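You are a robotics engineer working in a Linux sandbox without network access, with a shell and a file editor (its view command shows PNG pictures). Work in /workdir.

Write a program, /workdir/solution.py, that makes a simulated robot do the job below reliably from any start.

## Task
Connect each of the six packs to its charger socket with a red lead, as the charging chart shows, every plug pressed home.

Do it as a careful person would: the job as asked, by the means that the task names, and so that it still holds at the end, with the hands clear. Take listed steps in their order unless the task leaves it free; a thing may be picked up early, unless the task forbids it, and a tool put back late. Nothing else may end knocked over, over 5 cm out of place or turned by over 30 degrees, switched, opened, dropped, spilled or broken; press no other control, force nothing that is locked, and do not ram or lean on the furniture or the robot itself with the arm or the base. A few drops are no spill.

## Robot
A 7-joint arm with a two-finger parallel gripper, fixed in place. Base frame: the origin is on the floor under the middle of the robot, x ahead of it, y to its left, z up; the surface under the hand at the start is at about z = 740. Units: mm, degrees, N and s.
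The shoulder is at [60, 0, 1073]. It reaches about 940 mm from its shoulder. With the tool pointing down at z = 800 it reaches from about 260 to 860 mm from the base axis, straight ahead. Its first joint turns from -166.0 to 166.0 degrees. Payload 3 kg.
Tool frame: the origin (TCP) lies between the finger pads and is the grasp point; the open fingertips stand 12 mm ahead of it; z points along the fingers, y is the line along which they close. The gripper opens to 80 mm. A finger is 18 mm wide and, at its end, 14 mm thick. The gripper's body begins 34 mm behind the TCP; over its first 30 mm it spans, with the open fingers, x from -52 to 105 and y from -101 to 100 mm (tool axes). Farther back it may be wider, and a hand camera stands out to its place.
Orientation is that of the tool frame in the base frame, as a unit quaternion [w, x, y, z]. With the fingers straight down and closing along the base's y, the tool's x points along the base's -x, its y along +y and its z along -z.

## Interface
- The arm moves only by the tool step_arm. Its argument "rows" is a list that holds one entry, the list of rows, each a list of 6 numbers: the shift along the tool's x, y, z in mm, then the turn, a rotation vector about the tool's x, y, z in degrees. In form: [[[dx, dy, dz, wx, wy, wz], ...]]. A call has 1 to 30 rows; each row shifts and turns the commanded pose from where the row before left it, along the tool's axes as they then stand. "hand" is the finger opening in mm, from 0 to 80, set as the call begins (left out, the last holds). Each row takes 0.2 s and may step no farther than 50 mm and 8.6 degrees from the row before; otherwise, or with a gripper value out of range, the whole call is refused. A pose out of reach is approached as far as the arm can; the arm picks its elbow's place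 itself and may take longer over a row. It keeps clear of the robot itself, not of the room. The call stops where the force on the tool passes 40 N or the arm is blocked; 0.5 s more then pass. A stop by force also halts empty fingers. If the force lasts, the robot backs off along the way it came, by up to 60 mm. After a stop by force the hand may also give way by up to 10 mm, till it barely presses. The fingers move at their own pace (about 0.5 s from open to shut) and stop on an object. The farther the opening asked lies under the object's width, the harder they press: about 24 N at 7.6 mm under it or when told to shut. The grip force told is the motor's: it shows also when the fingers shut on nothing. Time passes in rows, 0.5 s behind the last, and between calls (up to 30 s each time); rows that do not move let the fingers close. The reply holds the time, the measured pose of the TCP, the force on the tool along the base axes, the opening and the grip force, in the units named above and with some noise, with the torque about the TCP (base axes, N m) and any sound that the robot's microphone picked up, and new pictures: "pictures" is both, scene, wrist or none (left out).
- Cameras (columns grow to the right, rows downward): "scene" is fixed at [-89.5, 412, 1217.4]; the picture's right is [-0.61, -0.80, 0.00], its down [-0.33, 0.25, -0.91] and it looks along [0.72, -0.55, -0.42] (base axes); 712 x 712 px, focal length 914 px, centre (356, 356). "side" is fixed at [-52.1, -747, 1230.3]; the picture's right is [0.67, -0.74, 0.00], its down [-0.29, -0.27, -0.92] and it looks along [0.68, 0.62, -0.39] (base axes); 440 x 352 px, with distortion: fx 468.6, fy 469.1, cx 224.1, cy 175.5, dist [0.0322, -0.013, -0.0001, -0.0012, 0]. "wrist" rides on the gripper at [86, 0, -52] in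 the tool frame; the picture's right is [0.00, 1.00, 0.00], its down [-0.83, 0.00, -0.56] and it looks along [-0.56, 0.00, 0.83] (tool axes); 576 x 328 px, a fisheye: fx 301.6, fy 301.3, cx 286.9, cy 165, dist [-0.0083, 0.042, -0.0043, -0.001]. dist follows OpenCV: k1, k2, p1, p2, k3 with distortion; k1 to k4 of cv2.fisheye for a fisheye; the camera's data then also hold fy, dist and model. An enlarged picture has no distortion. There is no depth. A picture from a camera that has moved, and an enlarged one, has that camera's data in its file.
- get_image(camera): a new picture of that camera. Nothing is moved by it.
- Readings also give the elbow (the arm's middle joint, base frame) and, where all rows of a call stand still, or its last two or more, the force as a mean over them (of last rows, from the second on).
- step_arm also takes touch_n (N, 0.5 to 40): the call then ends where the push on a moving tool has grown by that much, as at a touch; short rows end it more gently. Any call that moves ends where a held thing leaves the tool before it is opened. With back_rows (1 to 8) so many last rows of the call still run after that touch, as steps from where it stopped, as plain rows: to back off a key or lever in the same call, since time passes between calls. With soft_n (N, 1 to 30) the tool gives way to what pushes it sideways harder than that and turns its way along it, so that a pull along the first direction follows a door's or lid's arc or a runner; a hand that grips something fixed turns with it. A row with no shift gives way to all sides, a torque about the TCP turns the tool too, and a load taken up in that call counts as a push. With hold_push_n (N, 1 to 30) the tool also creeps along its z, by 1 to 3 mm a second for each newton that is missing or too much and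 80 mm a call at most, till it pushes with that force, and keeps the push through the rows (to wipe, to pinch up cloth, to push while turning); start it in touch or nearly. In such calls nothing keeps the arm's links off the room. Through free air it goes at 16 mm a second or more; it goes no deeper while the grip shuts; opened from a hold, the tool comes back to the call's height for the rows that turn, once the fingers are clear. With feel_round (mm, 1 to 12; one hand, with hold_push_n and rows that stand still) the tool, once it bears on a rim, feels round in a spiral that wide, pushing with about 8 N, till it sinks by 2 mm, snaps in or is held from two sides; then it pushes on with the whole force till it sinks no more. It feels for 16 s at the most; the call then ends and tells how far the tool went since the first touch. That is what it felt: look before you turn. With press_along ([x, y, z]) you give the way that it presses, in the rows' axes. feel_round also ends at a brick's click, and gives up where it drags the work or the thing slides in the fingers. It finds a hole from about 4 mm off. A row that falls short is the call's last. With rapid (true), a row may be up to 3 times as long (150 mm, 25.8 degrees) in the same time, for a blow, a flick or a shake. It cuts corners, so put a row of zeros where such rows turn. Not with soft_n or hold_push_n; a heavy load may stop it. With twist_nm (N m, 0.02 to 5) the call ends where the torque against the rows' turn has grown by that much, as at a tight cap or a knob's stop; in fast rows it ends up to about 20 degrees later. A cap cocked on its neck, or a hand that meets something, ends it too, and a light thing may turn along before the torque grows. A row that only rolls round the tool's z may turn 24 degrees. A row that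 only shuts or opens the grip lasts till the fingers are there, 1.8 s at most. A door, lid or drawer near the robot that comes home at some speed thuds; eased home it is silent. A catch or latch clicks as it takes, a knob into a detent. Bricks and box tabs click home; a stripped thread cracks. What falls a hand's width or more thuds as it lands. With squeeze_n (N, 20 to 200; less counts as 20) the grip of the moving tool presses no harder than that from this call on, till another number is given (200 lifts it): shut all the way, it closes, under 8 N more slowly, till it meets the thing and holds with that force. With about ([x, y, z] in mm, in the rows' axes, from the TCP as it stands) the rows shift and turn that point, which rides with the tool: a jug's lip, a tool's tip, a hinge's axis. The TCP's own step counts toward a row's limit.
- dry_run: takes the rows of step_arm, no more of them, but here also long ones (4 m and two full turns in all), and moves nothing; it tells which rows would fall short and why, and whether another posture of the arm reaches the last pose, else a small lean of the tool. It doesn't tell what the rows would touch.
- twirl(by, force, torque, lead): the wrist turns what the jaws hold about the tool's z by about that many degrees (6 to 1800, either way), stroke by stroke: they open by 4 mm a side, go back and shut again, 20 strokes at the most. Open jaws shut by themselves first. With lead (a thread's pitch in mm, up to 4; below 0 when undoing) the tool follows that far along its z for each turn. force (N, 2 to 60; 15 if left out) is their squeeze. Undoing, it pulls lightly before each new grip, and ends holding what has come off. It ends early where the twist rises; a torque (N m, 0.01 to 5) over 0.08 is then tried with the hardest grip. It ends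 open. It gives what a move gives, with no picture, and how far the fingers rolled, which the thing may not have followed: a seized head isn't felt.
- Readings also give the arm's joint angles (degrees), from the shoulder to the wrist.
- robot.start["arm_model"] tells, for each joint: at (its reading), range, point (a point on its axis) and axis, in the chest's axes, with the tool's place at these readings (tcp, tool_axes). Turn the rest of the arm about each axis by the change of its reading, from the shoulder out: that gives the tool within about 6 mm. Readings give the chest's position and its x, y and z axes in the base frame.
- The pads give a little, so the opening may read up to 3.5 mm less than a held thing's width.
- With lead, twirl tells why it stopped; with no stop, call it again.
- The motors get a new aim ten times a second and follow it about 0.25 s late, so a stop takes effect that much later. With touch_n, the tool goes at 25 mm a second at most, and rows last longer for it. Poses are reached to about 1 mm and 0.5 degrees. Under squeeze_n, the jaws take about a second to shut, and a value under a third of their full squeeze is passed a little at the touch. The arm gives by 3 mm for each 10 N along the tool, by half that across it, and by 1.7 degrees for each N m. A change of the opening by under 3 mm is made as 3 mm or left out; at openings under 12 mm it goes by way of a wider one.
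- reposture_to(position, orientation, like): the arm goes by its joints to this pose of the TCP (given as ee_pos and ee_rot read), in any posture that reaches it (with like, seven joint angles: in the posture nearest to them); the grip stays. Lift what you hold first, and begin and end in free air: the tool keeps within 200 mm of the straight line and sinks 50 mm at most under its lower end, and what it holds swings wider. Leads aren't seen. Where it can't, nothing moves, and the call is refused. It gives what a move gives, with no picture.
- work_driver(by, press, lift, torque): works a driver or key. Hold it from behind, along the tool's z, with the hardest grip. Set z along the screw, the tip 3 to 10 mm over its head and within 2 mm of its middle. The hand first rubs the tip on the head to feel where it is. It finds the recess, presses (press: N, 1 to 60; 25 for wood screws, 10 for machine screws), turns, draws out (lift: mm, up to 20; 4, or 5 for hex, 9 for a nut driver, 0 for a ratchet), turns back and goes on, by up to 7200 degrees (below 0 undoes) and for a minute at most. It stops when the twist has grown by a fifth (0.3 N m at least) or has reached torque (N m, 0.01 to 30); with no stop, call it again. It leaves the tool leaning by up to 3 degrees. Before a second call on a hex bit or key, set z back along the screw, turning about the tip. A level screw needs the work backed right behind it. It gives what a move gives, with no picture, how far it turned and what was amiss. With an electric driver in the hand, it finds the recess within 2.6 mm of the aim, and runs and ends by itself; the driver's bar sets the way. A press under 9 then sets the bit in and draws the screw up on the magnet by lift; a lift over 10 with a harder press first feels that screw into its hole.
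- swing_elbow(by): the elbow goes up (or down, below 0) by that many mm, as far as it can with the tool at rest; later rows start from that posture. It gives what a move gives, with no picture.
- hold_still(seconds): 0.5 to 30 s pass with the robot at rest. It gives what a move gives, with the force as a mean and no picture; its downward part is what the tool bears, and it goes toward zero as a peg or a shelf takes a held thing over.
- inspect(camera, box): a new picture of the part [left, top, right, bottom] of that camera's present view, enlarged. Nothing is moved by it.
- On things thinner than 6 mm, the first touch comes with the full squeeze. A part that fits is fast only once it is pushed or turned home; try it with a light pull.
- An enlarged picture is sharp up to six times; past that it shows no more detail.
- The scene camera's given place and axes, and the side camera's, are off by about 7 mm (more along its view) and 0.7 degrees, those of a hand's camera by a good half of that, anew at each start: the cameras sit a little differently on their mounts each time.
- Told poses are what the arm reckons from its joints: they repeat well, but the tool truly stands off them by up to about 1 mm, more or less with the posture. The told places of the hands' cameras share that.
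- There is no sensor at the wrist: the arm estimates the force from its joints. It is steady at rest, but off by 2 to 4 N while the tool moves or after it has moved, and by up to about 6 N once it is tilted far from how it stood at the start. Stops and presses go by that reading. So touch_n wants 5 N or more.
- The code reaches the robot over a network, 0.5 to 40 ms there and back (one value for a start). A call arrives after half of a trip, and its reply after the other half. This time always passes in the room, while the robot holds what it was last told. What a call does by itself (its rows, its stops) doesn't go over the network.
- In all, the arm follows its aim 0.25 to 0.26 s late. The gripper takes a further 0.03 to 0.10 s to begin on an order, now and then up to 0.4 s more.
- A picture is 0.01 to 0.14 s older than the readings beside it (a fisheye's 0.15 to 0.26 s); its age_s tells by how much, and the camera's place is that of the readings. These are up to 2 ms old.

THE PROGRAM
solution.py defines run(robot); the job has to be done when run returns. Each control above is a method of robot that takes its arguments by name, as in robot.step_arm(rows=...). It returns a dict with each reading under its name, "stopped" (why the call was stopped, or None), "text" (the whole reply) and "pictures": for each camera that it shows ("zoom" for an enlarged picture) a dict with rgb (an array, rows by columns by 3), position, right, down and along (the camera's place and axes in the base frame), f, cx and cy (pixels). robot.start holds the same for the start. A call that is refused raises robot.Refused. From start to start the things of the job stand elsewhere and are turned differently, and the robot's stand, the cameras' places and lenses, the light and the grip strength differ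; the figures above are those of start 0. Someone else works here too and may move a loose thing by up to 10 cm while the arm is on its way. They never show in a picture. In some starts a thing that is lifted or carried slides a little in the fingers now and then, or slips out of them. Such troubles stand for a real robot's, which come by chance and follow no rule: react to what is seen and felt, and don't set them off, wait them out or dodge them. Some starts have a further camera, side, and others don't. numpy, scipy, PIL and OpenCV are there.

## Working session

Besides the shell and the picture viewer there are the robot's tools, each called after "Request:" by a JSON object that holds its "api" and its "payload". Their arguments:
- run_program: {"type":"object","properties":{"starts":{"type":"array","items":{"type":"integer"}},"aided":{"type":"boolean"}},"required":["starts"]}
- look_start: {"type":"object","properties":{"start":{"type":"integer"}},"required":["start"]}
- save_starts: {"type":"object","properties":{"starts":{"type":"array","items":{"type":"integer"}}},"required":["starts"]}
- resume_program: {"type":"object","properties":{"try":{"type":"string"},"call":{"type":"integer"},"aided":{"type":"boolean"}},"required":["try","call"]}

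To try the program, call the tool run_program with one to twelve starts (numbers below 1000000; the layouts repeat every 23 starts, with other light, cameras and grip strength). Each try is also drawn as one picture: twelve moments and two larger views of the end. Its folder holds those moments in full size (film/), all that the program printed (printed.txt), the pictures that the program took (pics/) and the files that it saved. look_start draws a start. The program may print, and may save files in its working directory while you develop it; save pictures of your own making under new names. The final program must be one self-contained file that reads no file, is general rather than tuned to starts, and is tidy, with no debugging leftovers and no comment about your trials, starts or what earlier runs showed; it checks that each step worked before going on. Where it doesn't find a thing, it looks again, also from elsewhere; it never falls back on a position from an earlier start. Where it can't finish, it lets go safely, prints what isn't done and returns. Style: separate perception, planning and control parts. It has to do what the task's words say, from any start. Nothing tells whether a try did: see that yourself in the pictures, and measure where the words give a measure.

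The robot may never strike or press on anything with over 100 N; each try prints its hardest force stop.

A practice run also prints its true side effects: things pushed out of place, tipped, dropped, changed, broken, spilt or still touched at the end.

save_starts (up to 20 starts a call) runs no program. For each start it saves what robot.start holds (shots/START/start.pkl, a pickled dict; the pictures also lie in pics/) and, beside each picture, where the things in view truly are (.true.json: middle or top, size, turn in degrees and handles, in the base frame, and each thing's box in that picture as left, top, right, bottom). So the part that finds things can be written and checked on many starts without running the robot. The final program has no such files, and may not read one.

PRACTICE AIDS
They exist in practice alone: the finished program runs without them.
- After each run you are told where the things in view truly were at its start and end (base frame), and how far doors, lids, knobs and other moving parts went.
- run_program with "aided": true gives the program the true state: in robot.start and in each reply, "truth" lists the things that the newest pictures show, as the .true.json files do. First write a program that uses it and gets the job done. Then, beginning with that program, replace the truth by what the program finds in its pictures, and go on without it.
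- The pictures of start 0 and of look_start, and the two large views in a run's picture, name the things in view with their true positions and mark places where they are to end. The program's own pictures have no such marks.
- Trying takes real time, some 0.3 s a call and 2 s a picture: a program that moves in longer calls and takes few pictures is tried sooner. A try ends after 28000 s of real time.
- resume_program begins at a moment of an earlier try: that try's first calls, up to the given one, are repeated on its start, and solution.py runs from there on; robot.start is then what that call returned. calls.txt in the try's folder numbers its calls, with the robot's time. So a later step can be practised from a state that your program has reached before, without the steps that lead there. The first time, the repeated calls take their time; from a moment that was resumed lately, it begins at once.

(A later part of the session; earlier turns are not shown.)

View /workdir/v/scene0.png

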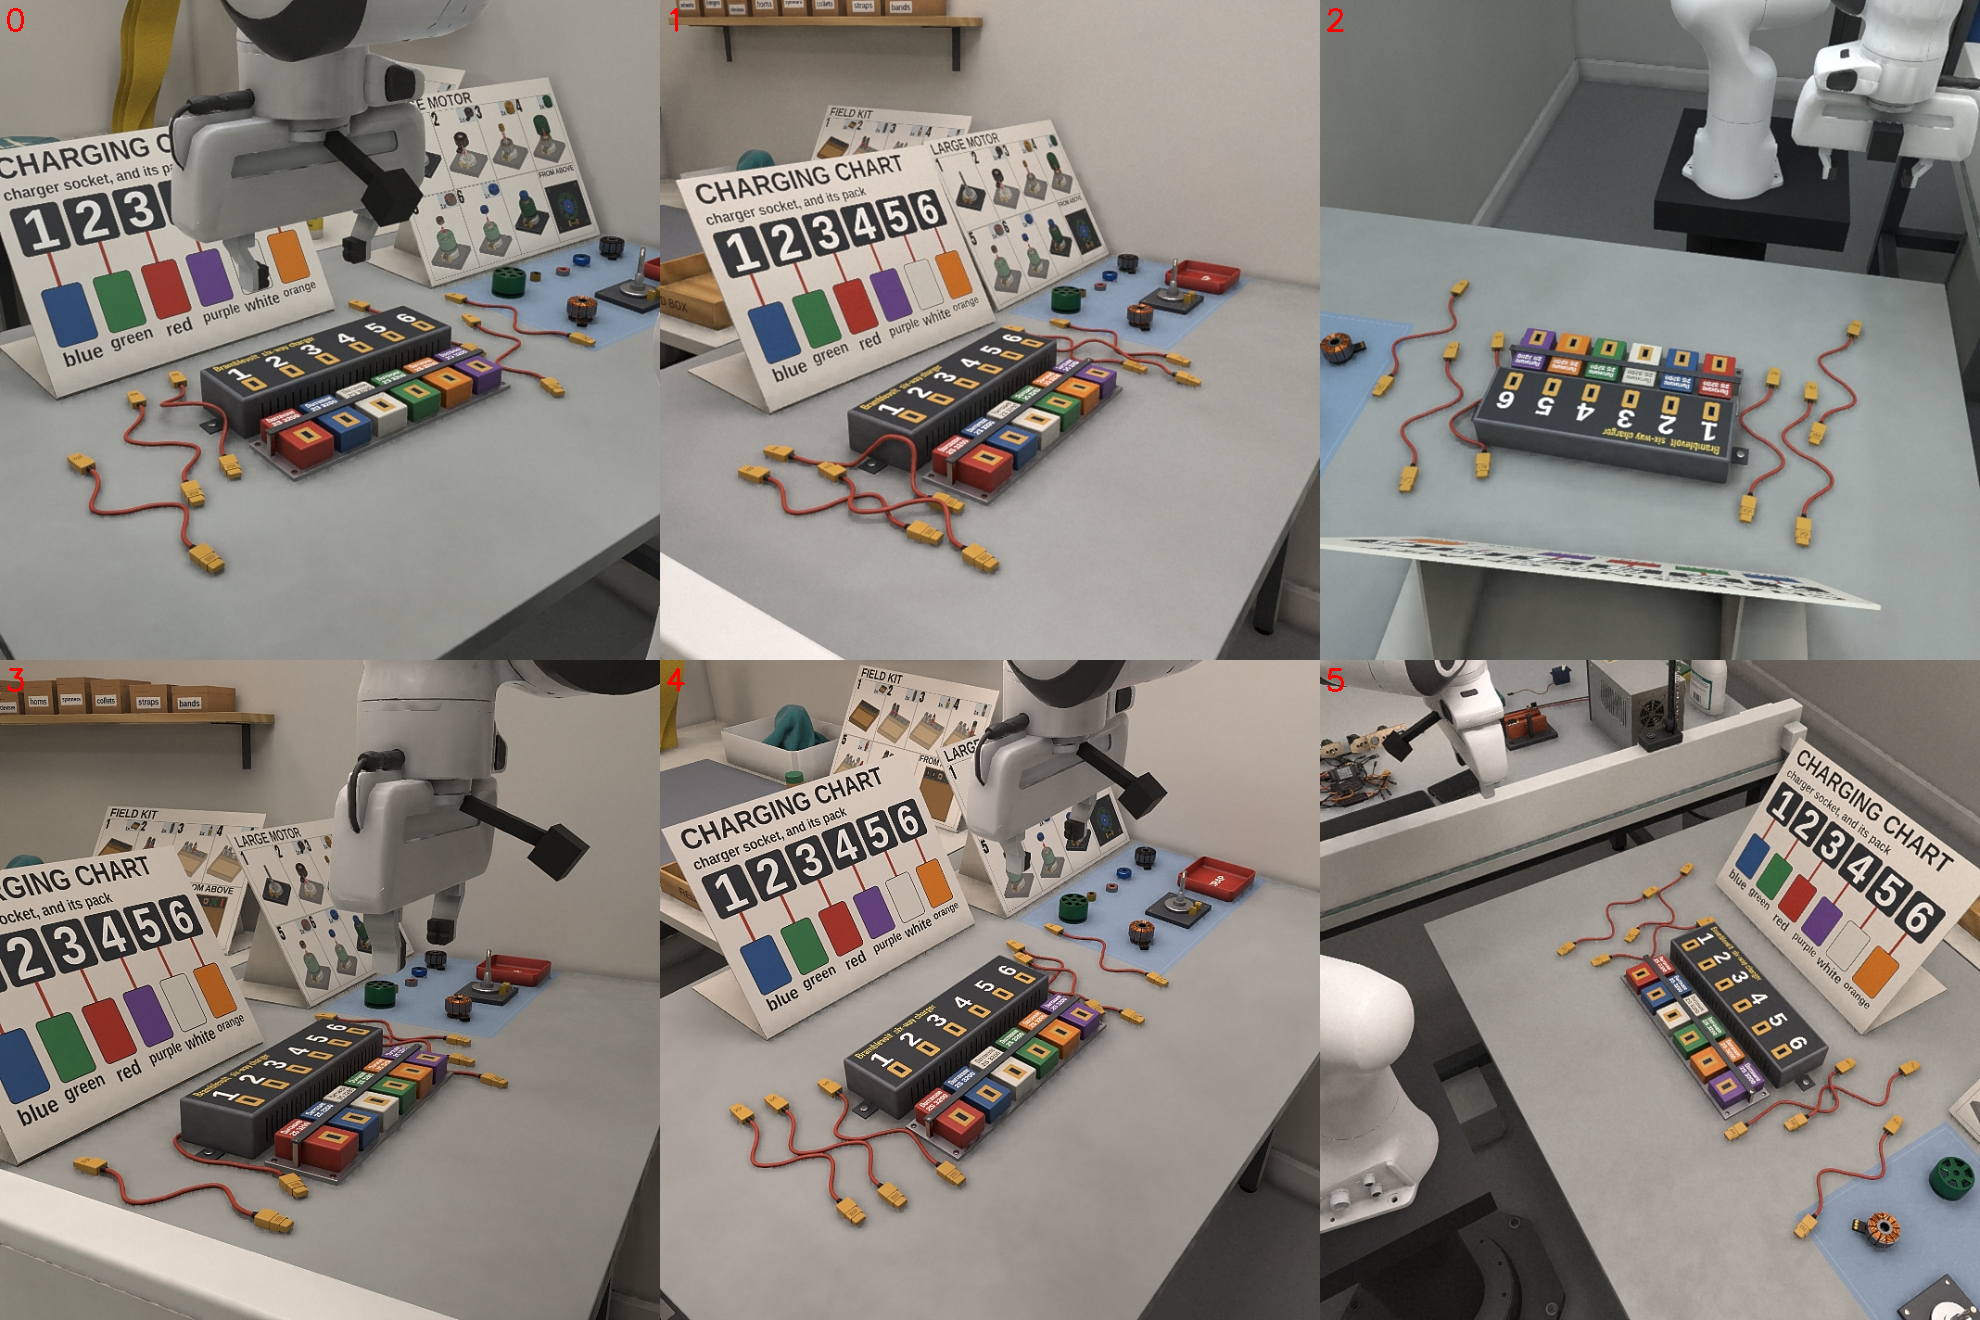

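View /workdir/v/scene1.png

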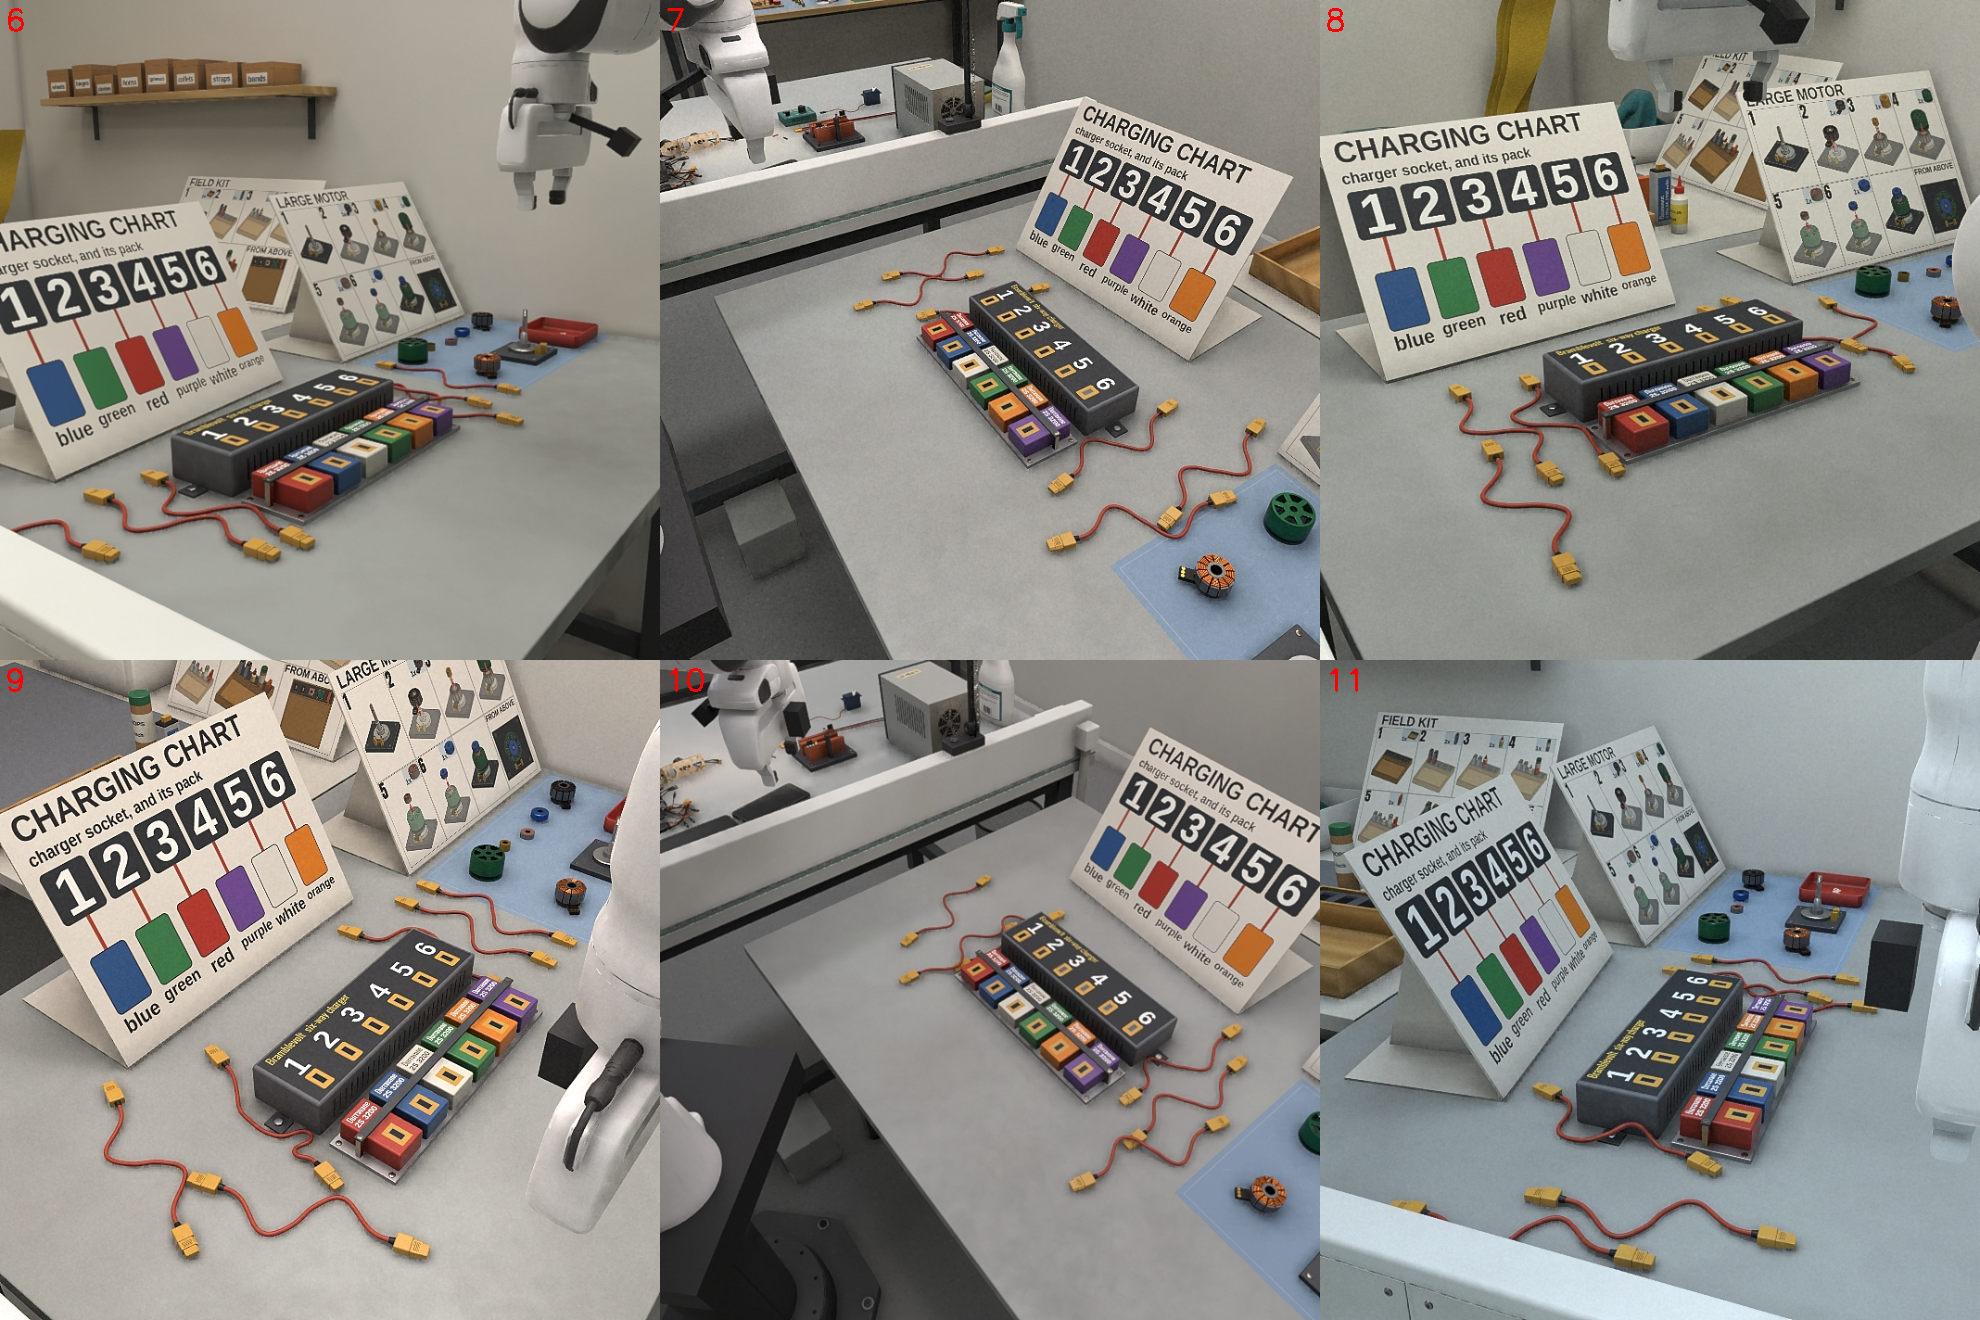

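View /workdir/v/scene2.png

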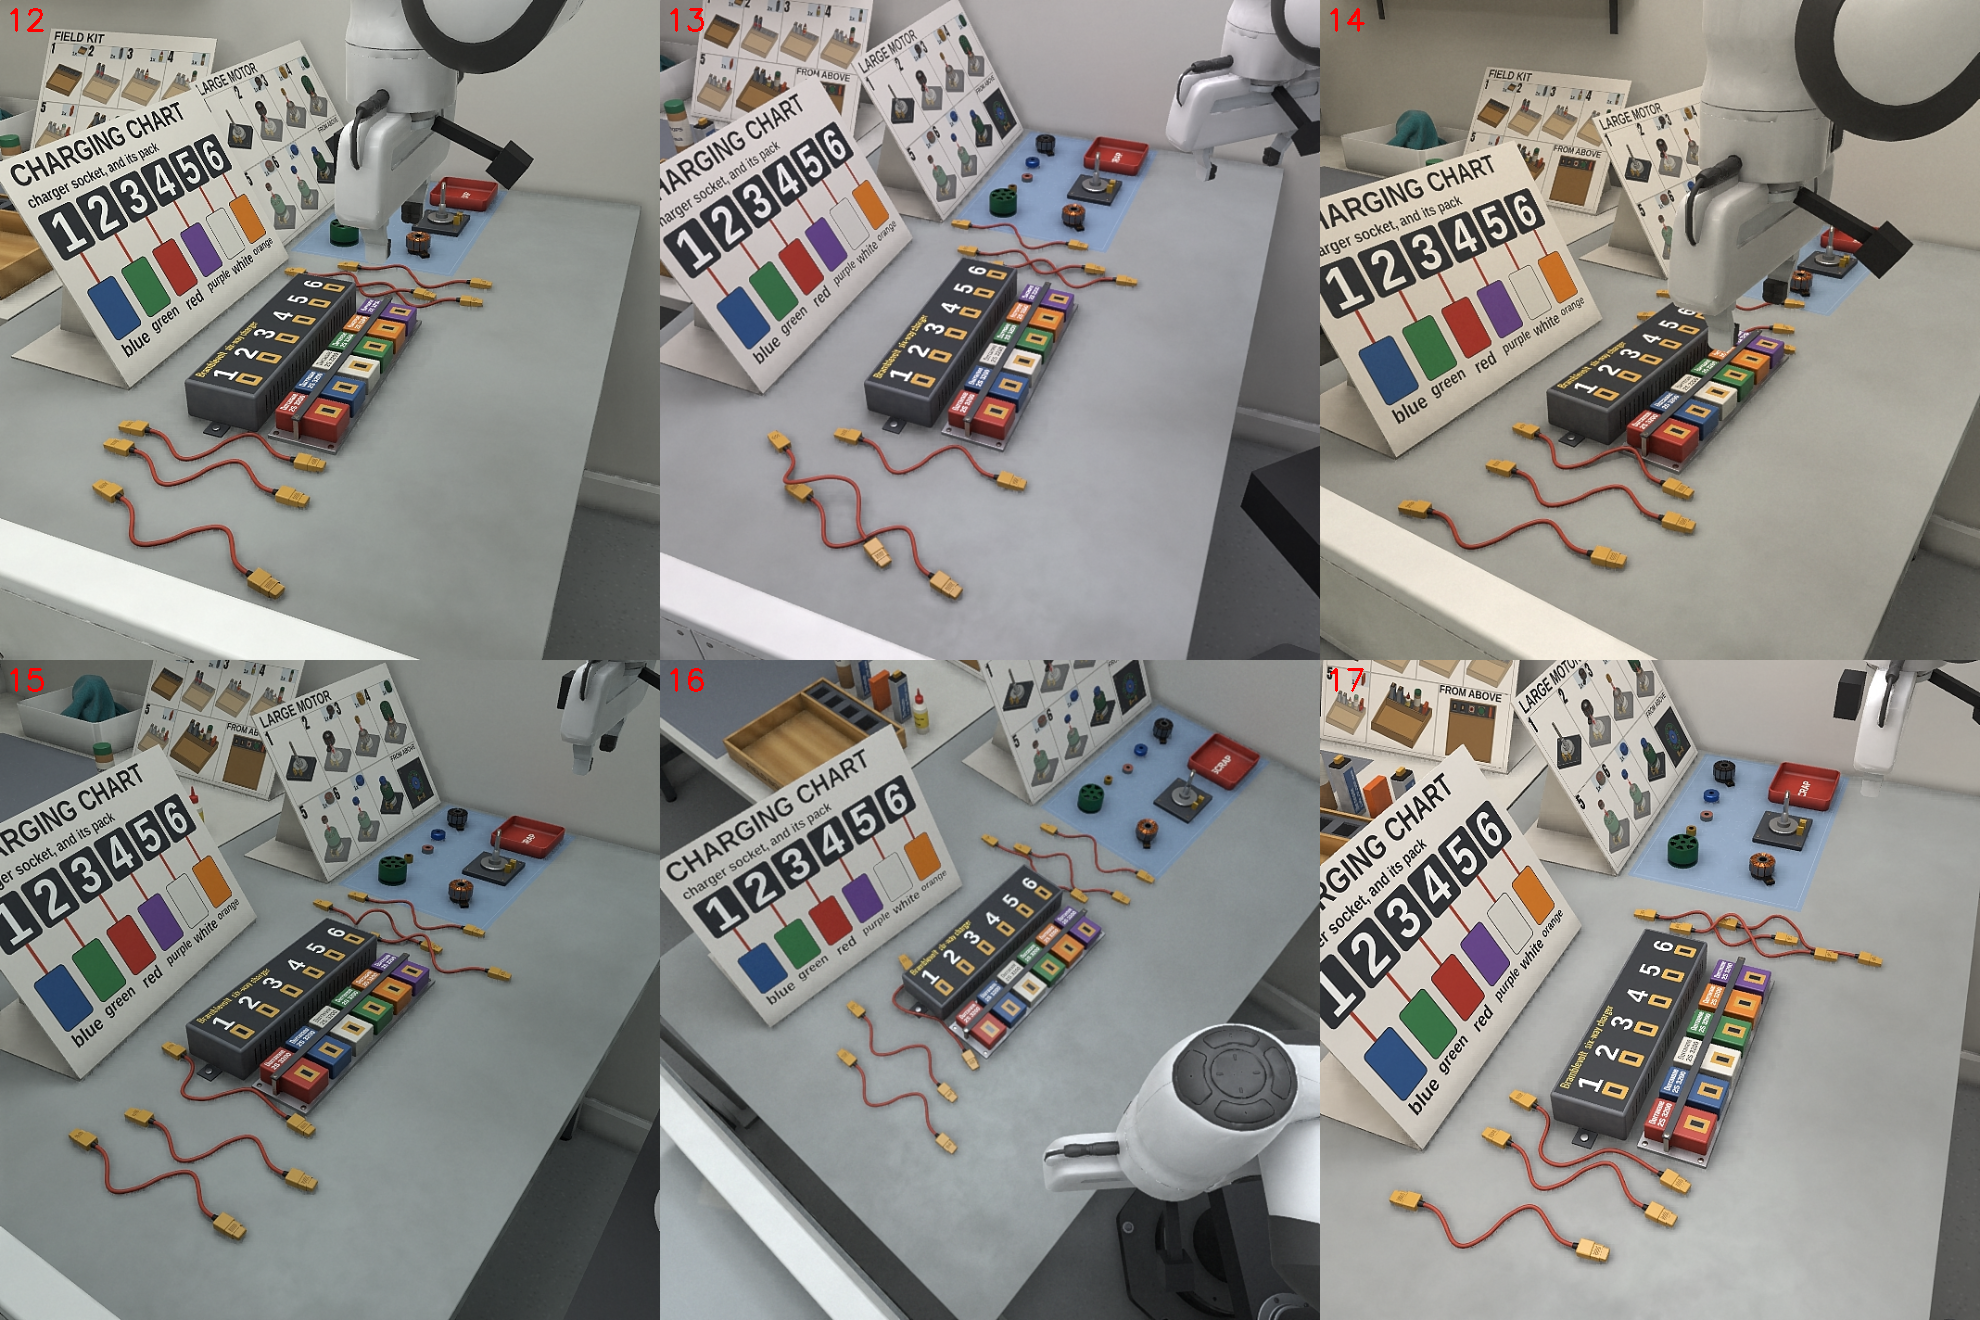

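View /workdir/v/scene3.png

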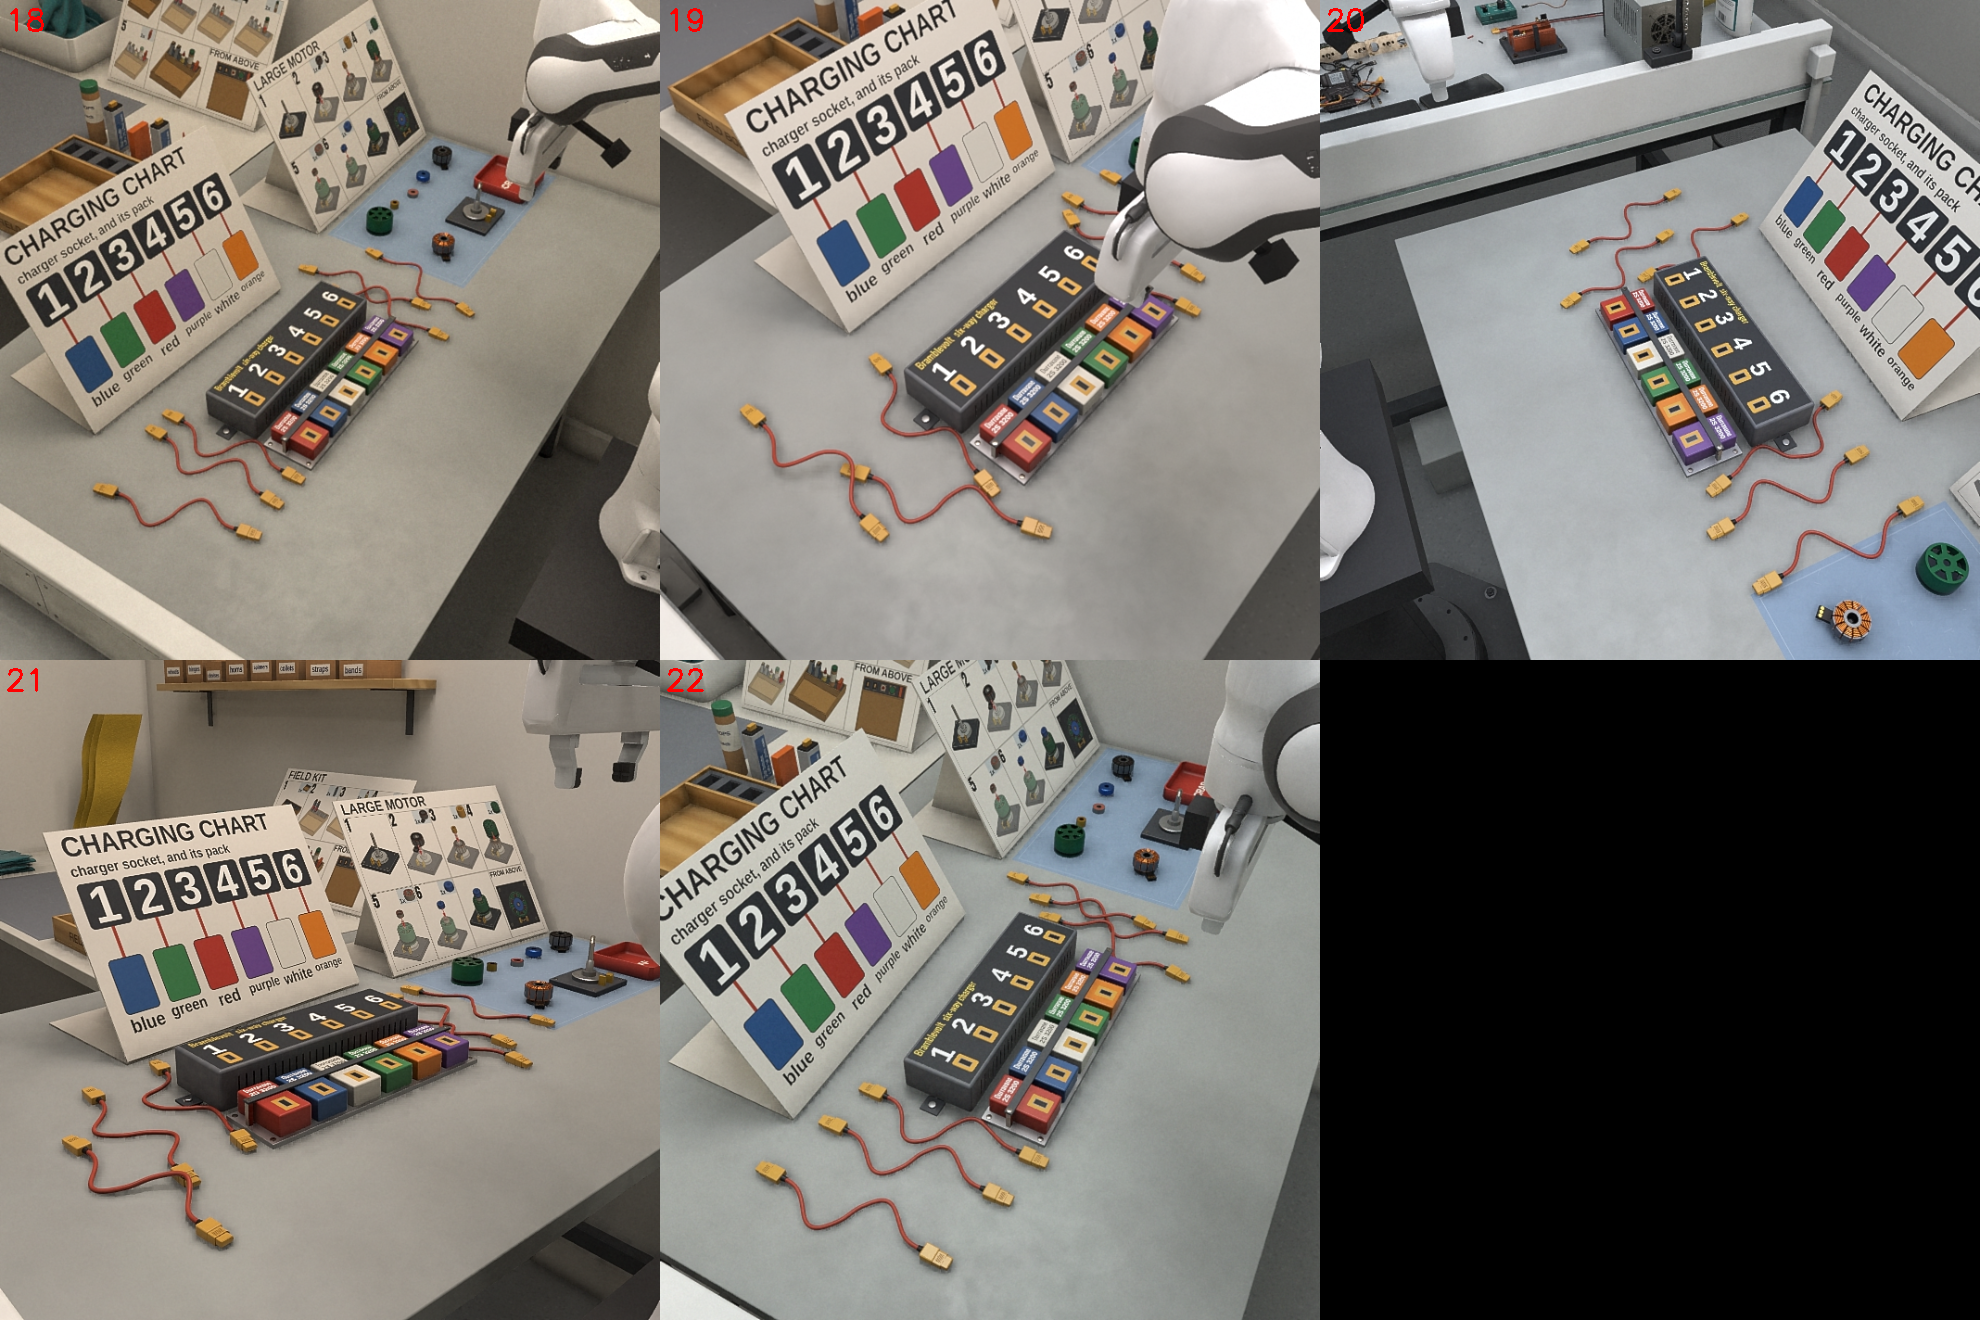

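```bash
cd /workdir; python3 -c "
import json,glob
for i in range(23):
    names=set();P={}
    for c in ['scene','wrist','side']:
        t=json.load(open(f'shots/{i}/pics/000_{c}.true.json'))
        for th in t['things']:
            names.add(th['name'])
            if th['name']=='yellow plug': P[tuple(th['centre'])]=(th['yaw'],th['tilt'])
    print(i,names,len(P))
    print('   ',' '.join('(%d,%d,%d|%d,%d)'%(*k,*v) for k,v in P.items()))
"
```

```text
0 {'yellow plug', 'charging lead'} 10
    (756,3,745|-104,90) (556,52,745|-104,90) (741,65,745|-101,90) (539,105,745|-101,90) (652,168,745|-83,90) (447,143,745|-83,90) (799,-318,745|-85,90) (594,-335,745|-85,90) (660,-405,745|-109,90) (465,-336,745|-109,90)
1 {'yellow plug', 'charging lead'} 10
    (661,59,745|-98,90) (457,88,745|-98,90) (725,107,745|-85,90) (520,88,745|-85,90) (736,63,745|-83,90) (531,39,745|-83,90) (653,-363,745|-99,90) (438,-370,747|-85,82) (718,-392,745|-95,90) (513,-370,745|-98,90)
2 {'yellow plug', 'charging lead'} 10
    (762,89,745|-95,90) (557,106,745|-95,90) (779,152,745|-91,90) (573,156,745|-91,90) (638,166,745|-104,90) (438,216,745|-104,90) (763,-230,745|-75,90) (564,-281,745|-76,90) (799,-309,745|-82,90) (595,-338,745|-82,90)
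3 {'yellow plug', 'charging lead'} 10
    (581,140,745|-120,90) (772,202,745|-90,90) (566,202,745|-90,90) (815,301,745|-84,90) (610,278,745|-84,90) (696,-254,745|-105,90) (496,-201,745|-105,90) (761,-268,745|-96,90) (556,-248,745|-96,90) (792,-321,745|-91,90)
4 {'yellow plug', 'charging lead'} 10
    (747,75,745|-93,90) (542,85,745|-93,90) (776,135,745|-93,90) (571,147,745|-93,90) (795,172,745|-94,90) (589,188,745|-94,90) (736,-313,746|-102,89) (530,-289,745|-93,90) (770,-337,745|-104,90) (579,-268,750|-113,90)
5 {'yellow plug', 'charging lead'} 10
    (694,150,745|-94,90) (488,163,745|-94,90) (744,291,745|-61,90) (565,190,745|-61,90) (647,270,745|-75,90) (448,218,745|-75,90) (708,-218,745|-89,90) (502,-225,745|-88,90) (791,-271,745|-93,90) (585,-257,746|-94,86)
6 {'yellow plug', 'charging lead'} 10
    (691,178,745|-94,90) (485,192,745|-94,90) (702,242,745|-86,90) (497,228,745|-86,90) (814,354,745|-79,90) (612,314,745|-79,90) (665,-230,749|-102,89) (459,-208,745|-92,90) (727,-217,745|-83,90) (520,-245,746|-84,86)
7 {'yellow plug', 'charging lead'} 10
    (793,170,745|-100,90) (590,205,745|-100,90) (716,268,745|-95,90) (511,286,745|-95,90) (794,320,745|-97,90) (590,344,745|-97,90) (773,-168,745|-82,90) (569,-195,745|-82,90) (849,-260,745|-78,90) (648,-304,745|-78,90)
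8 {'yellow plug', 'charging lead'} 10
    (707,67,745|-93,90) (502,80,745|-93,90) (727,145,745|-88,90) (521,137,745|-88,90) (589,166,745|-97,90) (384,192,745|-97,90) (769,-234,745|-82,90) (564,-261,745|-82,90) (779,-282,745|-81,90) (575,-315,745|-81,90)
9 {'yellow plug', 'charging lead'} 10
    (855,43,745|-105,90) (656,97,745|-104,90) (745,176,745|-74,90) (548,115,745|-72,90) (905,153,745|-115,90) (717,235,745|-112,90) (873,-239,745|-83,90) (669,-263,745|-83,90) (851,-341,745|-90,90) (645,-342,745|-90,90)
10 {'yellow plug', 'charging lead'} 10
    (457,522,745|-48,90) (304,384,745|-48,90) (537,565,745|-46,90) (388,423,745|-46,90) (392,651,745|-31,90) (285,475,745|-31,90) (820,328,745|-49,90) (664,194,745|-49,90) (819,266,745|-47,90) (667,127,745|-47,90)
11 {'yellow plug', 'charging lead'} 10
    (786,124,745|-107,90) (589,185,745|-107,90) (706,284,745|-84,90) (501,262,745|-84,90) (809,345,745|-85,90) (604,328,745|-85,90) (706,-188,746|-83,87) (500,-213,745|-84,90) (766,-232,745|-92,90) (559,-217,746|-97,84)
12 {'yellow plug', 'charging lead'} 10
    (773,8,745|-86,90) (568,-8,745|-86,90) (768,43,745|-91,90) (562,47,745|-91,90) (736,108,745|-104,90) (536,157,745|-104,90) (706,-408,746|-84,86) (501,-433,745|-83,90) (776,-431,745|-90,90) (569,-428,746|-92,86)
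13 {'yellow plug', 'charging lead'} 10
    (401,630,745|-44,90) (260,481,745|-44,90) (426,711,745|-71,90) (228,648,746|-73,86) (340,704,745|-58,90) (164,596,745|-58,90) (673,319,746|-33,88) (555,149,745|-37,90) (734,339,745|-44,90) (603,178,746|-36,87)
14 {'yellow plug', 'charging lead'} 10
    (742,-10,745|-90,90) (536,-9,745|-90,90) (718,61,745|-82,90) (509,38,745|-81,90) (747,160,745|-75,90) (541,115,745|-76,90) (565,-366,745|-75,90) (784,-356,745|-71,90) (590,-424,745|-71,90) (804,-447,745|-70,90)
15 {'yellow plug', 'charging lead'} 10
    (699,120,745|-93,90) (494,132,745|-93,90) (651,226,745|-81,90) (448,195,745|-81,90) (678,286,745|-89,90) (472,281,745|-89,90) (635,-246,745|-84,90) (430,-266,745|-84,90) (751,-285,745|-93,90) (545,-273,745|-93,90)
16 {'yellow plug', 'charging lead'} 10
    (417,664,745|-62,90) (236,565,745|-61,90) (334,745,745|-46,90) (184,603,745|-46,90) (249,756,745|-44,90) (107,607,745|-44,90) (684,504,745|-43,90) (543,353,745|-43,90) (658,443,745|-37,90) (534,278,745|-37,90)
17 {'yellow plug', 'charging lead'} 10
    (727,49,745|-102,90) (525,93,745|-102,90) (731,108,745|-98,90) (527,136,745|-98,90) (784,212,745|-86,90) (578,198,745|-86,90) (650,-313,745|-87,90) (445,-325,745|-87,90) (710,-325,745|-86,90) (505,-339,745|-86,90)
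18 {'yellow plug', 'charging lead'} 10
    (719,194,745|-88,90) (513,189,745|-88,90) (720,232,745|-92,90) (514,238,745|-92,90) (709,348,745|-76,90) (509,298,745|-76,90) (685,-182,745|-90,90) (479,-181,745|-90,90) (744,-203,745|-81,90) (538,-230,745|-86,90)
19 {'yellow plug', 'charging lead'} 10
    (734,3,745|-100,90) (531,40,745|-100,90) (647,125,745|-68,90) (457,48,745|-68,90) (793,154,745|-92,90) (587,159,745|-92,90) (713,-355,745|-119,90) (501,-323,745|-86,90) (734,-390,745|-93,90) (528,-380,745|-93,90)
20 {'yellow plug', 'charging lead'} 10
    (802,255,745|-74,90) (604,198,745|-74,90) (665,270,745|-70,90) (472,198,745|-70,90) (725,365,745|-73,90) (528,306,745|-73,90) (730,-129,745|-76,90) (530,-179,745|-76,90) (710,-215,745|-85,90) (505,-231,745|-85,90)
21 {'yellow plug', 'charging lead'} 10
    (730,55,745|-97,90) (526,81,745|-97,90) (714,148,745|-93,90) (508,159,745|-93,90) (624,210,745|-84,90) (419,188,745|-84,90) (674,-288,745|-92,90) (465,-287,745|-91,88) (718,-331,746|-93,87) (512,-320,745|-92,90)
22 {'yellow plug', 'charging lead'} 10
    (760,-10,745|-89,90) (554,-15,745|-89,90) (773,52,745|-88,90) (567,45,745|-88,90) (797,135,745|-90,90) (591,136,745|-90,90) (705,-402,745|-91,89) (504,-375,745|-102,90) (737,-435,746|-87,87) (530,-448,745|-88,90)
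```

Request:
{"api": "look_start", "payload": {"start": 9}}

```text
time_s: 0.0
ee_pos: [399.6, 141.9, 1023.1]
ee_rot: [0.0, 0.001, 1.0, 0.0]
force: [0.0, 0.0, 0.0]
moment: [0.0, 0.0, 0.0]
grip_width: 80.1
gripper_force: 0.0
joint angles: [21.4, -28.6, 1.3, 154.7, 0.7, 53.8, 22.2]
elbow: [-13.9, -26.8, 1389.9]
chest position: [0.1, -0.2, 1073.0]
chest axes: [[1.0, 0.0, 0.0], [0.0, 1.0, 0.0], [0.0, 0.0, 1.0]]
pictures: runs/003_start9/pics/000_scene.png, runs/003_start9/pics/000_wrist.png, runs/003_start9/pics/000_side.png
```

```bash
cd /workdir; mkdir -p dev; cat > dev/base.py <<'EOF'
import numpy as np, cv2, pickle, time
from scipy.spatial.transform import Rotation as Rot

def q2R(q): return Rot.from_quat([q[1],q[2],q[3],q[0]]).as_matrix()
def R2q(R):
    x,y,z,w=Rot.from_matrix(R).as_quat(); return [float(w),float(x),float(y),float(z)]
def rz(a): return Rot.from_euler('z',a,degrees=True).as_matrix()
def ry(a): return Rot.from_euler('y',a,degrees=True).as_matrix()
def rx(a): return Rot.from_euler('x',a,degrees=True).as_matrix()
DOWN=np.diag([-1.,1,-1])
class Arm:
    def __init__(s,robot):
        s.r=robot; s.last=robot.start; s.p=np.array(robot.start['ee_pos'],float); s.R=q2R(robot.start['ee_rot']); s.log=[]
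    def upd(s,rep):
        s.last=rep; s.p=np.array(rep['ee_pos'],float); s.R=q2R(rep['ee_rot']); return rep
    def rows(s,p,R,step=40,turn=8):
        p=np.array(p,float)
        rv=Rot.from_matrix(s.R.T@R).as_rotvec(degrees=True)
        n=int(max(1,np.ceil(np.linalg.norm(p-s.p)/step),np.ceil(np.linalg.norm(rv)/turn)))
        out=[];Rc=s.R.copy()
        for i in range(n):
            out.append([*map(float,Rc.T@(p-s.p)/n),*map(float,rv/n)]); Rc=Rc@Rot.from_rotvec(rv/n,degrees=True).as_matrix()
        return out
    def go(s,p,R,step=40,turn=8,**kw):
        rows=s.rows(p,R,step,turn)
        while rows:
            rep=s.upd(s.r.step_arm(rows=[rows[:30]],**kw)); rows=rows[30:]
            if rep['stopped']: break
        print('go',np.round(p,1),'->',s.p,'ang',round(np.degrees(Rot.from_matrix(s.R.T@R).magnitude()),2),'F',rep['force'],'w',rep['grip_width'],rep['stopped'],rep['joint angles'])
        return rep
    def shot(s,cam='wrist',box=None,tag=''):
        rep=s.r.inspect(camera=cam,box=list(box)) if box is not None else s.r.get_image(camera=cam)
        pic=list(rep['pictures'].values())[0]
        s.log.append(dict(tag=tag,cam=cam,box=box,pic=pic,p=s.p.copy(),R=s.R.copy(),rep={k:v for k,v in rep.items() if k!='pictures'}))
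        return pic
    def save(s): pickle.dump(s.log,open('log.pkl','wb'))
EOF
cat dev/base.py > solution.py; cat >> solution.py <<'EOF'
def run(robot):
    a=Arm(robot)
    print(robot.start.get('truth'))
    R=DOWN@ry(34)   # camera looks straight down
    print(R@np.array([-.56,0,.83]))
    def campose(c,R): return np.array(c)-R@np.array([86,0,-52.])
    a.go(campose([600,-130,1100],R),R)
    a.shot(); 
    t=time.time()
    p=a.shot(box=[0,0,576,328]); print(p['rgb'].shape,{k:v for k,v in p.items() if k!='rgb'},a.log[-1]['rep'],time.time()-t)
    p=a.shot(box=[188,64,388,264]); print(p['rgb'].shape,{k:v for k,v in p.items() if k!='rgb'})
    a.go(campose([610,-130,920],R),R)
    a.shot(); 
    p=a.shot(box=[188,64,388,264]); print(p['rgb'].shape,{k:v for k,v in p.items() if k!='rgb'})
    p=a.shot(box=[238,114,338,214]); print(p['rgb'].shape,{k:v for k,v in p.items() if k!='rgb'})
    a.go(campose([447,143,900],R),R)
    a.shot(); 
    a.shot(box=[238,114,338,214])
    R=DOWN@ry(-20)
    c=np.array([447,143,745])-140*(R@np.array([-.56,0,.83]))
    a.go(campose(c,R),R)
    a.shot(); 
    a.shot(box=[238,114,338,214])
    a.shot('scene')
    a.save()
EOF
```

```text
(no output)
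```

Request:
{"api": "run_program", "payload": {"starts": [0], "aided": true}}

```text
start 0: the program ran to its end; ended at 9 s after 15 calls; force stops 0; side effects: none; picture: runs/004_start0/film.png
truly, at the start (base frame, mm): charging lead middle [659.0, 33.0, 754.0]; yellow plug middle [756.0, 3.0, 745.0], turned -104.0 degrees; yellow plug middle [556.0, 52.0, 745.0], turned -104.0 degrees; charging lead middle [640.0, 85.0, 743.0]; yellow plug middle [741.0, 65.0, 745.0], turned -101.0 degrees; yellow plug middle [539.0, 105.0, 745.0], turned -101.0 degrees; charging lead middle [550.0, 155.0, 743.0]; yellow plug middle [652.0, 168.0, 745.0], turned -83.0 degrees; yellow plug middle [447.0, 143.0, 745.0], turned -83.0 degrees; charging lead middle [697.0, -328.0, 744.0]; yellow plug middle [799.0, -318.0, 745.0], turned -85.0 degrees; yellow plug middle [594.0, -335.0, 745.0], turned -85.0 degrees; charging lead middle [562.0, -371.0, 743.0]; yellow plug middle [660.0, -405.0, 745.0], turned -109.0 degrees; yellow plug middle [465.0, -336.0, 745.0], turned -109.0 degrees; charging lead middle [629.0, -461.0, 743.0]
truly, at the end (base frame, mm): charging lead middle [659.0, 33.0, 754.0]; yellow plug middle [756.0, 3.0, 745.0], turned -104.0 degrees; yellow plug middle [556.0, 52.0, 745.0], turned -104.0 degrees; charging lead middle [640.0, 85.0, 743.0]; yellow plug middle [741.0, 65.0, 745.0], turned -101.0 degrees; yellow plug middle [539.0, 105.0, 745.0], turned -101.0 degrees; charging lead middle [550.0, 155.0, 743.0]; yellow plug middle [652.0, 168.0, 745.0], turned -83.0 degrees; yellow plug middle [447.0, 143.0, 745.0], turned -83.0 degrees; charging lead middle [697.0, -328.0, 744.0]; yellow plug middle [799.0, -318.0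, 745.0], turned -85.0 degrees; yellow plug middle [594.0, -335.0, 745.0], turned -85.0 degrees; charging lead middle [562.0, -371.0, 743.0]; yellow plug middle [660.0, -405.0, 745.0], turned -109.0 degrees; yellow plug middle [465.0, -336.0, 745.0], turned -109.0 degrees; charging lead middle [629.0, -461.0, 743.0]
], 'yaw': -83.0, 'tilt': 90, 'foot_top_z': [740.0, 750.0]}, {'name': 'yellow plug', 'centre': [447.0, 143.0, 745.0], 'size': [17.0, 10.0, 38.0], 'yaw': -83.0, 'tilt': 90, 'foot_top_z': [740.0, 750.0]}, {'name': 'charging lead', 'centre': [697.0, -328.0, 744.0], 'corners': [[736.0, -353.0, 742.0], [781.0, -320.0, 745.0], [612.0, -334.0, 745.0], [612.0, -334.0, 745.0]], 'top_z': 746.0}, {'name': 'yellow plug', 'centre': [799.0, -318.0, 745.0], 'size': [17.0, 10.0, 38.0], 'yaw': -85.0, 'tilt': 90, 'foot_top_z': [740.0, 750.0]}, {'name': 'yellow plug', 'centre': [594.0, -335.0, 745.0], 'size': [17.0, 10.0, 38.0], 'yaw': -85.0, 'tilt': 90, 'foot_top_z': [740.0, 750.0]}, {'name': 'charging lead', 'centre': [562.0, -371.0, 743.0], 'corners': [[643.0, -399.0, 745.0], [643.0, -399.0, 745.0], [482.0, -342.0, 745.0], [482.0, -342.0, 745.0]], 'top_z': 745.0}, {'name': 'yellow plug', 'centre': [660.0, -405.0, 745.0], 'size': [17.0, 10.0, 38.0], 'yaw': -109.0, 'tilt': 90, 'foot_top_z': [740.0, 750.0]}, {'name': 'yellow plug', 'centre': [465.0, -336.0, 745.0], 'size': [17.0, 10.0, 38.0], 'yaw': -109.0, 'tilt': 90, 'foot_top_z': [740.0, 750.0]}, {'name': 'charging lead', 'centre': [629.0, -461.0, 743.0], 'corners': [[669.0, -485.0, 742.0], [714.0, -451.0, 745.0], [590.0, -436.0, 742.0], [545.0, -470.0, 745.0]], 'top_z': 745.0}]} 1.3613827228546143
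(576, 576, 3) {'position': array([ 600.1, -130.7, 1100.5]), 'right': array([-0.0025,  1.    , -0.0016]), 'down': array([1.    , 0.0025, 0.0052]), 'along': array([ 0.0052, -0.0015, -1.    ]), 'f': 802.7, 'cx': 284.4, 'cy': 291.0, 'age_s': 0.178}
go [ 652.2 -130.   828.8] -> [ 652.  -130.   829.1] ang 0.32 F [0.9, -0.6, -0.2] w 80.0 None [-4.4, 49.3, -8.2, 78.7, -0.1, 86.0, -11.5]
(576, 576, 3) {'position': array([ 609.5, -130.5,  921.1]), 'right': array([0.0061, 1.    , 0.0022]), 'down': array([ 1.0e+00, -6.1e-03,  1.0e-04]), 'along': array([ 1.0e-04,  2.2e-03, -1.0e+00]), 'f': 802.7, 'cx': 284.4, 'cy': 291.0, 'age_s': 0.186}
(576, 576, 3) {'position': array([ 609.3, -130.5,  920.9]), 'right': array([0.0061, 1.    , 0.0023]), 'down': array([ 1.0e+00, -6.1e-03, -2.0e-04]), 'along': array([-2.0e-04,  2.3e-03, -1.0e+00]), 'f': 1703.1, 'cx': 281.3, 'cy': 293.5, 'age_s': 0.183}
go [489.2 143.  808.8] -> [489.3 143.1 808.8] ang 0.24 F [0.6, -1.4, 0.5] w 80.0 None [12.8, 27.9, 2.5, 120.9, 8.3, 64.5, 9.9]
go [432.2 143.  807.9] -> [432.5 143.2 807. ] ang 0.39 F [-0.2, -0.7, 0.8] w 80.0 None [63.3, 19.1, -40.1, 164.0, -11.8, -17.6, 38.7]
```

```bash
cd /workdir; ls runs/004_start0 runs/004_start0/pics; cat runs/004_start0/calls.txt; cut -c1-600 runs/004_start0/printed.txt | head -8; cat > dev/mont.py <<'EOF'
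import sys,cv2,numpy as np
def mont(files,out,cols=3,W=576):
    ims=[]
    for f in files:
        im=cv2.imread(f) if isinstance(f,str) else f
        s=W/im.shape[1]
        im=cv2.resize(im,None,fx=s,fy=s,interpolation=cv2.INTER_AREA if s<1 else cv2.INTER_CUBIC)
        if isinstance(f,str): cv2.putText(im,f.split('/')[-1][:-4],(3,14),0,.5,(0,0,255),1)
        ims.append(im)
    rows=[]
    for i in range(0,len(ims),cols):
        r=ims[i:i+cols];H=max(x.shape[0] for x in r)
        c=np.zeros((H,W*cols,3),np.uint8)
        for j,x in enumerate(r): c[:x.shape[0],j*W:j*W+x.shape[1]]=x[:,:W]
        rows.append(c)
    cv2.imwrite(out,np.vstack(rows))
if __name__=='__main__':
    mont(sys.argv[4:],sys.argv[1],int(sys.argv[2]),int(sys.argv[3]))
EOF
python3 dev/mont.py v/m.png 3 576 $(ls runs/004_start0/pics/*zoom*.png)
```

```text
runs/004_start0:
calls.txt
film
film.png
log.pkl
pics
printed.txt
solution.py

runs/004_start0/pics:
000_scene.json
000_scene.png
000_side.json
000_side.png
000_wrist.json
000_wrist.png
002_wrist.json
002_wrist.png
003_zoom.json
003_zoom.png
004_zoom.json
004_zoom.png
006_wrist.json
006_wrist.png
007_zoom.json
007_zoom.png
008_zoom.json
008_zoom.png
011_wrist.json
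011_wrist.png
012_zoom.json
012_zoom.png
014_wrist.json
014_wrist.png
015_zoom.json
015_zoom.png
016_scene.json
016_scene.png
1 2.2 s step_arm
2 2.2 s get_image
3 2.2 s inspect
4 2.2 s inspect
5 3.8 s step_arm
6 3.8 s get_image
7 3.8 s inspect
8 3.8 s inspect
9 6.0 s step_arm
10 6.0 s get_image
11 6.0 s inspect
12 8.8 s step_arm
13 8.8 s get_image
14 8.8 s inspect
15 8.9 s get_image
[{'name': 'charging lead', 'centre': [659.0, 33.0, 754.0], 'corners': [[739.0, 8.0, 745.0], [699.0, 53.0, 753.0], [573.0, 48.0, 745.0], [573.0, 48.0, 745.0]], 'top_z': 767.0}, {'name': 'yellow plug', 'centre': [756.0, 3.0, 745.0], 'size': [17.0, 10.0, 38.0], 'yaw': -104.0, 'tilt': 90, 'foot_top_z': [740.0, 750.0]}, {'name': 'yellow plug', 'centre': [556.0, 52.0, 745.0], 'size': [17.0, 10.0, 38.0], 'yaw': -104.0, 'tilt': 90, 'foot_top_z': [740.0, 750.0]}, {'name': 'charging lead', 'centre': [640.0, 85.0, 743.0], 'corners': [[556.0, 101.0, 745.0], [723.0, 68.0, 745.0], [681.0, 106.0, 742.0], [55
[ 1.30930750e-04  0.00000000e+00 -1.00124921e+00]
go [ 642.2 -130.  1008.8] -> [ 642.5 -130.3 1009. ] ang 0.26 F [0.5, -0.6, -0.3] w 80.0 None [-3.3, 35.1, -9.7, 75.8, -1.8, 102.7, -13.0]
(576, 576, 3) {'position': array([ 600.1, -130.7, 1100.7]), 'right': array([-0.0026,  1.    , -0.0014]), 'down': array([1.    , 0.0026, 0.0055]), 'along': array([ 0.0055, -0.0014, -1.    ]), 'f': 185.1, 'cx': 285.7, 'cy': 289.1, 'age_s': 0.181} {'stopped': None, 'text': '0.61 times; it has an f, cx and cy of its own', '0.61 times; it has an f, cx and cy of its own': '', 'truth': [{'name': 'charging lead', 'centre': [659.0, 33.0, 754.0], 'corners': [[739.0, 8.0, 745.0], [699.0, 53.0, 753.0], [573.0, 48.0, 745.0], [573.0, 48.0, 745.0]], 'top_z': 767.0}, {'name': 'yellow plug', 'centre': [756.0, 
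(576, 576, 3) {'position': array([ 600.1, -130.7, 1100.5]), 'right': array([-0.0025,  1.    , -0.0016]), 'down': array([1.    , 0.0025, 0.0052]), 'along': array([ 0.0052, -0.0015, -1.    ]), 'f': 802.7, 'cx': 284.4, 'cy': 291.0, 'age_s': 0.178}
go [ 652.2 -130.   828.8] -> [ 652.  -130.   829.1] ang 0.32 F [0.9, -0.6, -0.2] w 80.0 None [-4.4, 49.3, -8.2, 78.7, -0.1, 86.0, -11.5]
(576, 576, 3) {'position': array([ 609.5, -130.5,  921.1]), 'right': array([0.0061, 1.    , 0.0022]), 'down': array([ 1.0e+00, -6.1e-03,  1.0e-04]), 'along': array([ 1.0e-04,  2.2e-03, -1.0e+00]), 'f': 802.7, 'cx': 284.4, 'cy': 291.0, 'age_s': 0.186}
(576, 576, 3) {'position': array([ 609.3, -130.5,  920.9]), 'right': array([0.0061, 1.    , 0.0023]), 'down': array([ 1.0e+00, -6.1e-03, -2.0e-04]), 'along': array([-2.0e-04,  2.3e-03, -1.0e+00]), 'f': 1703.1, 'cx': 281.3, 'cy': 293.5, 'age_s': 0.183}
```

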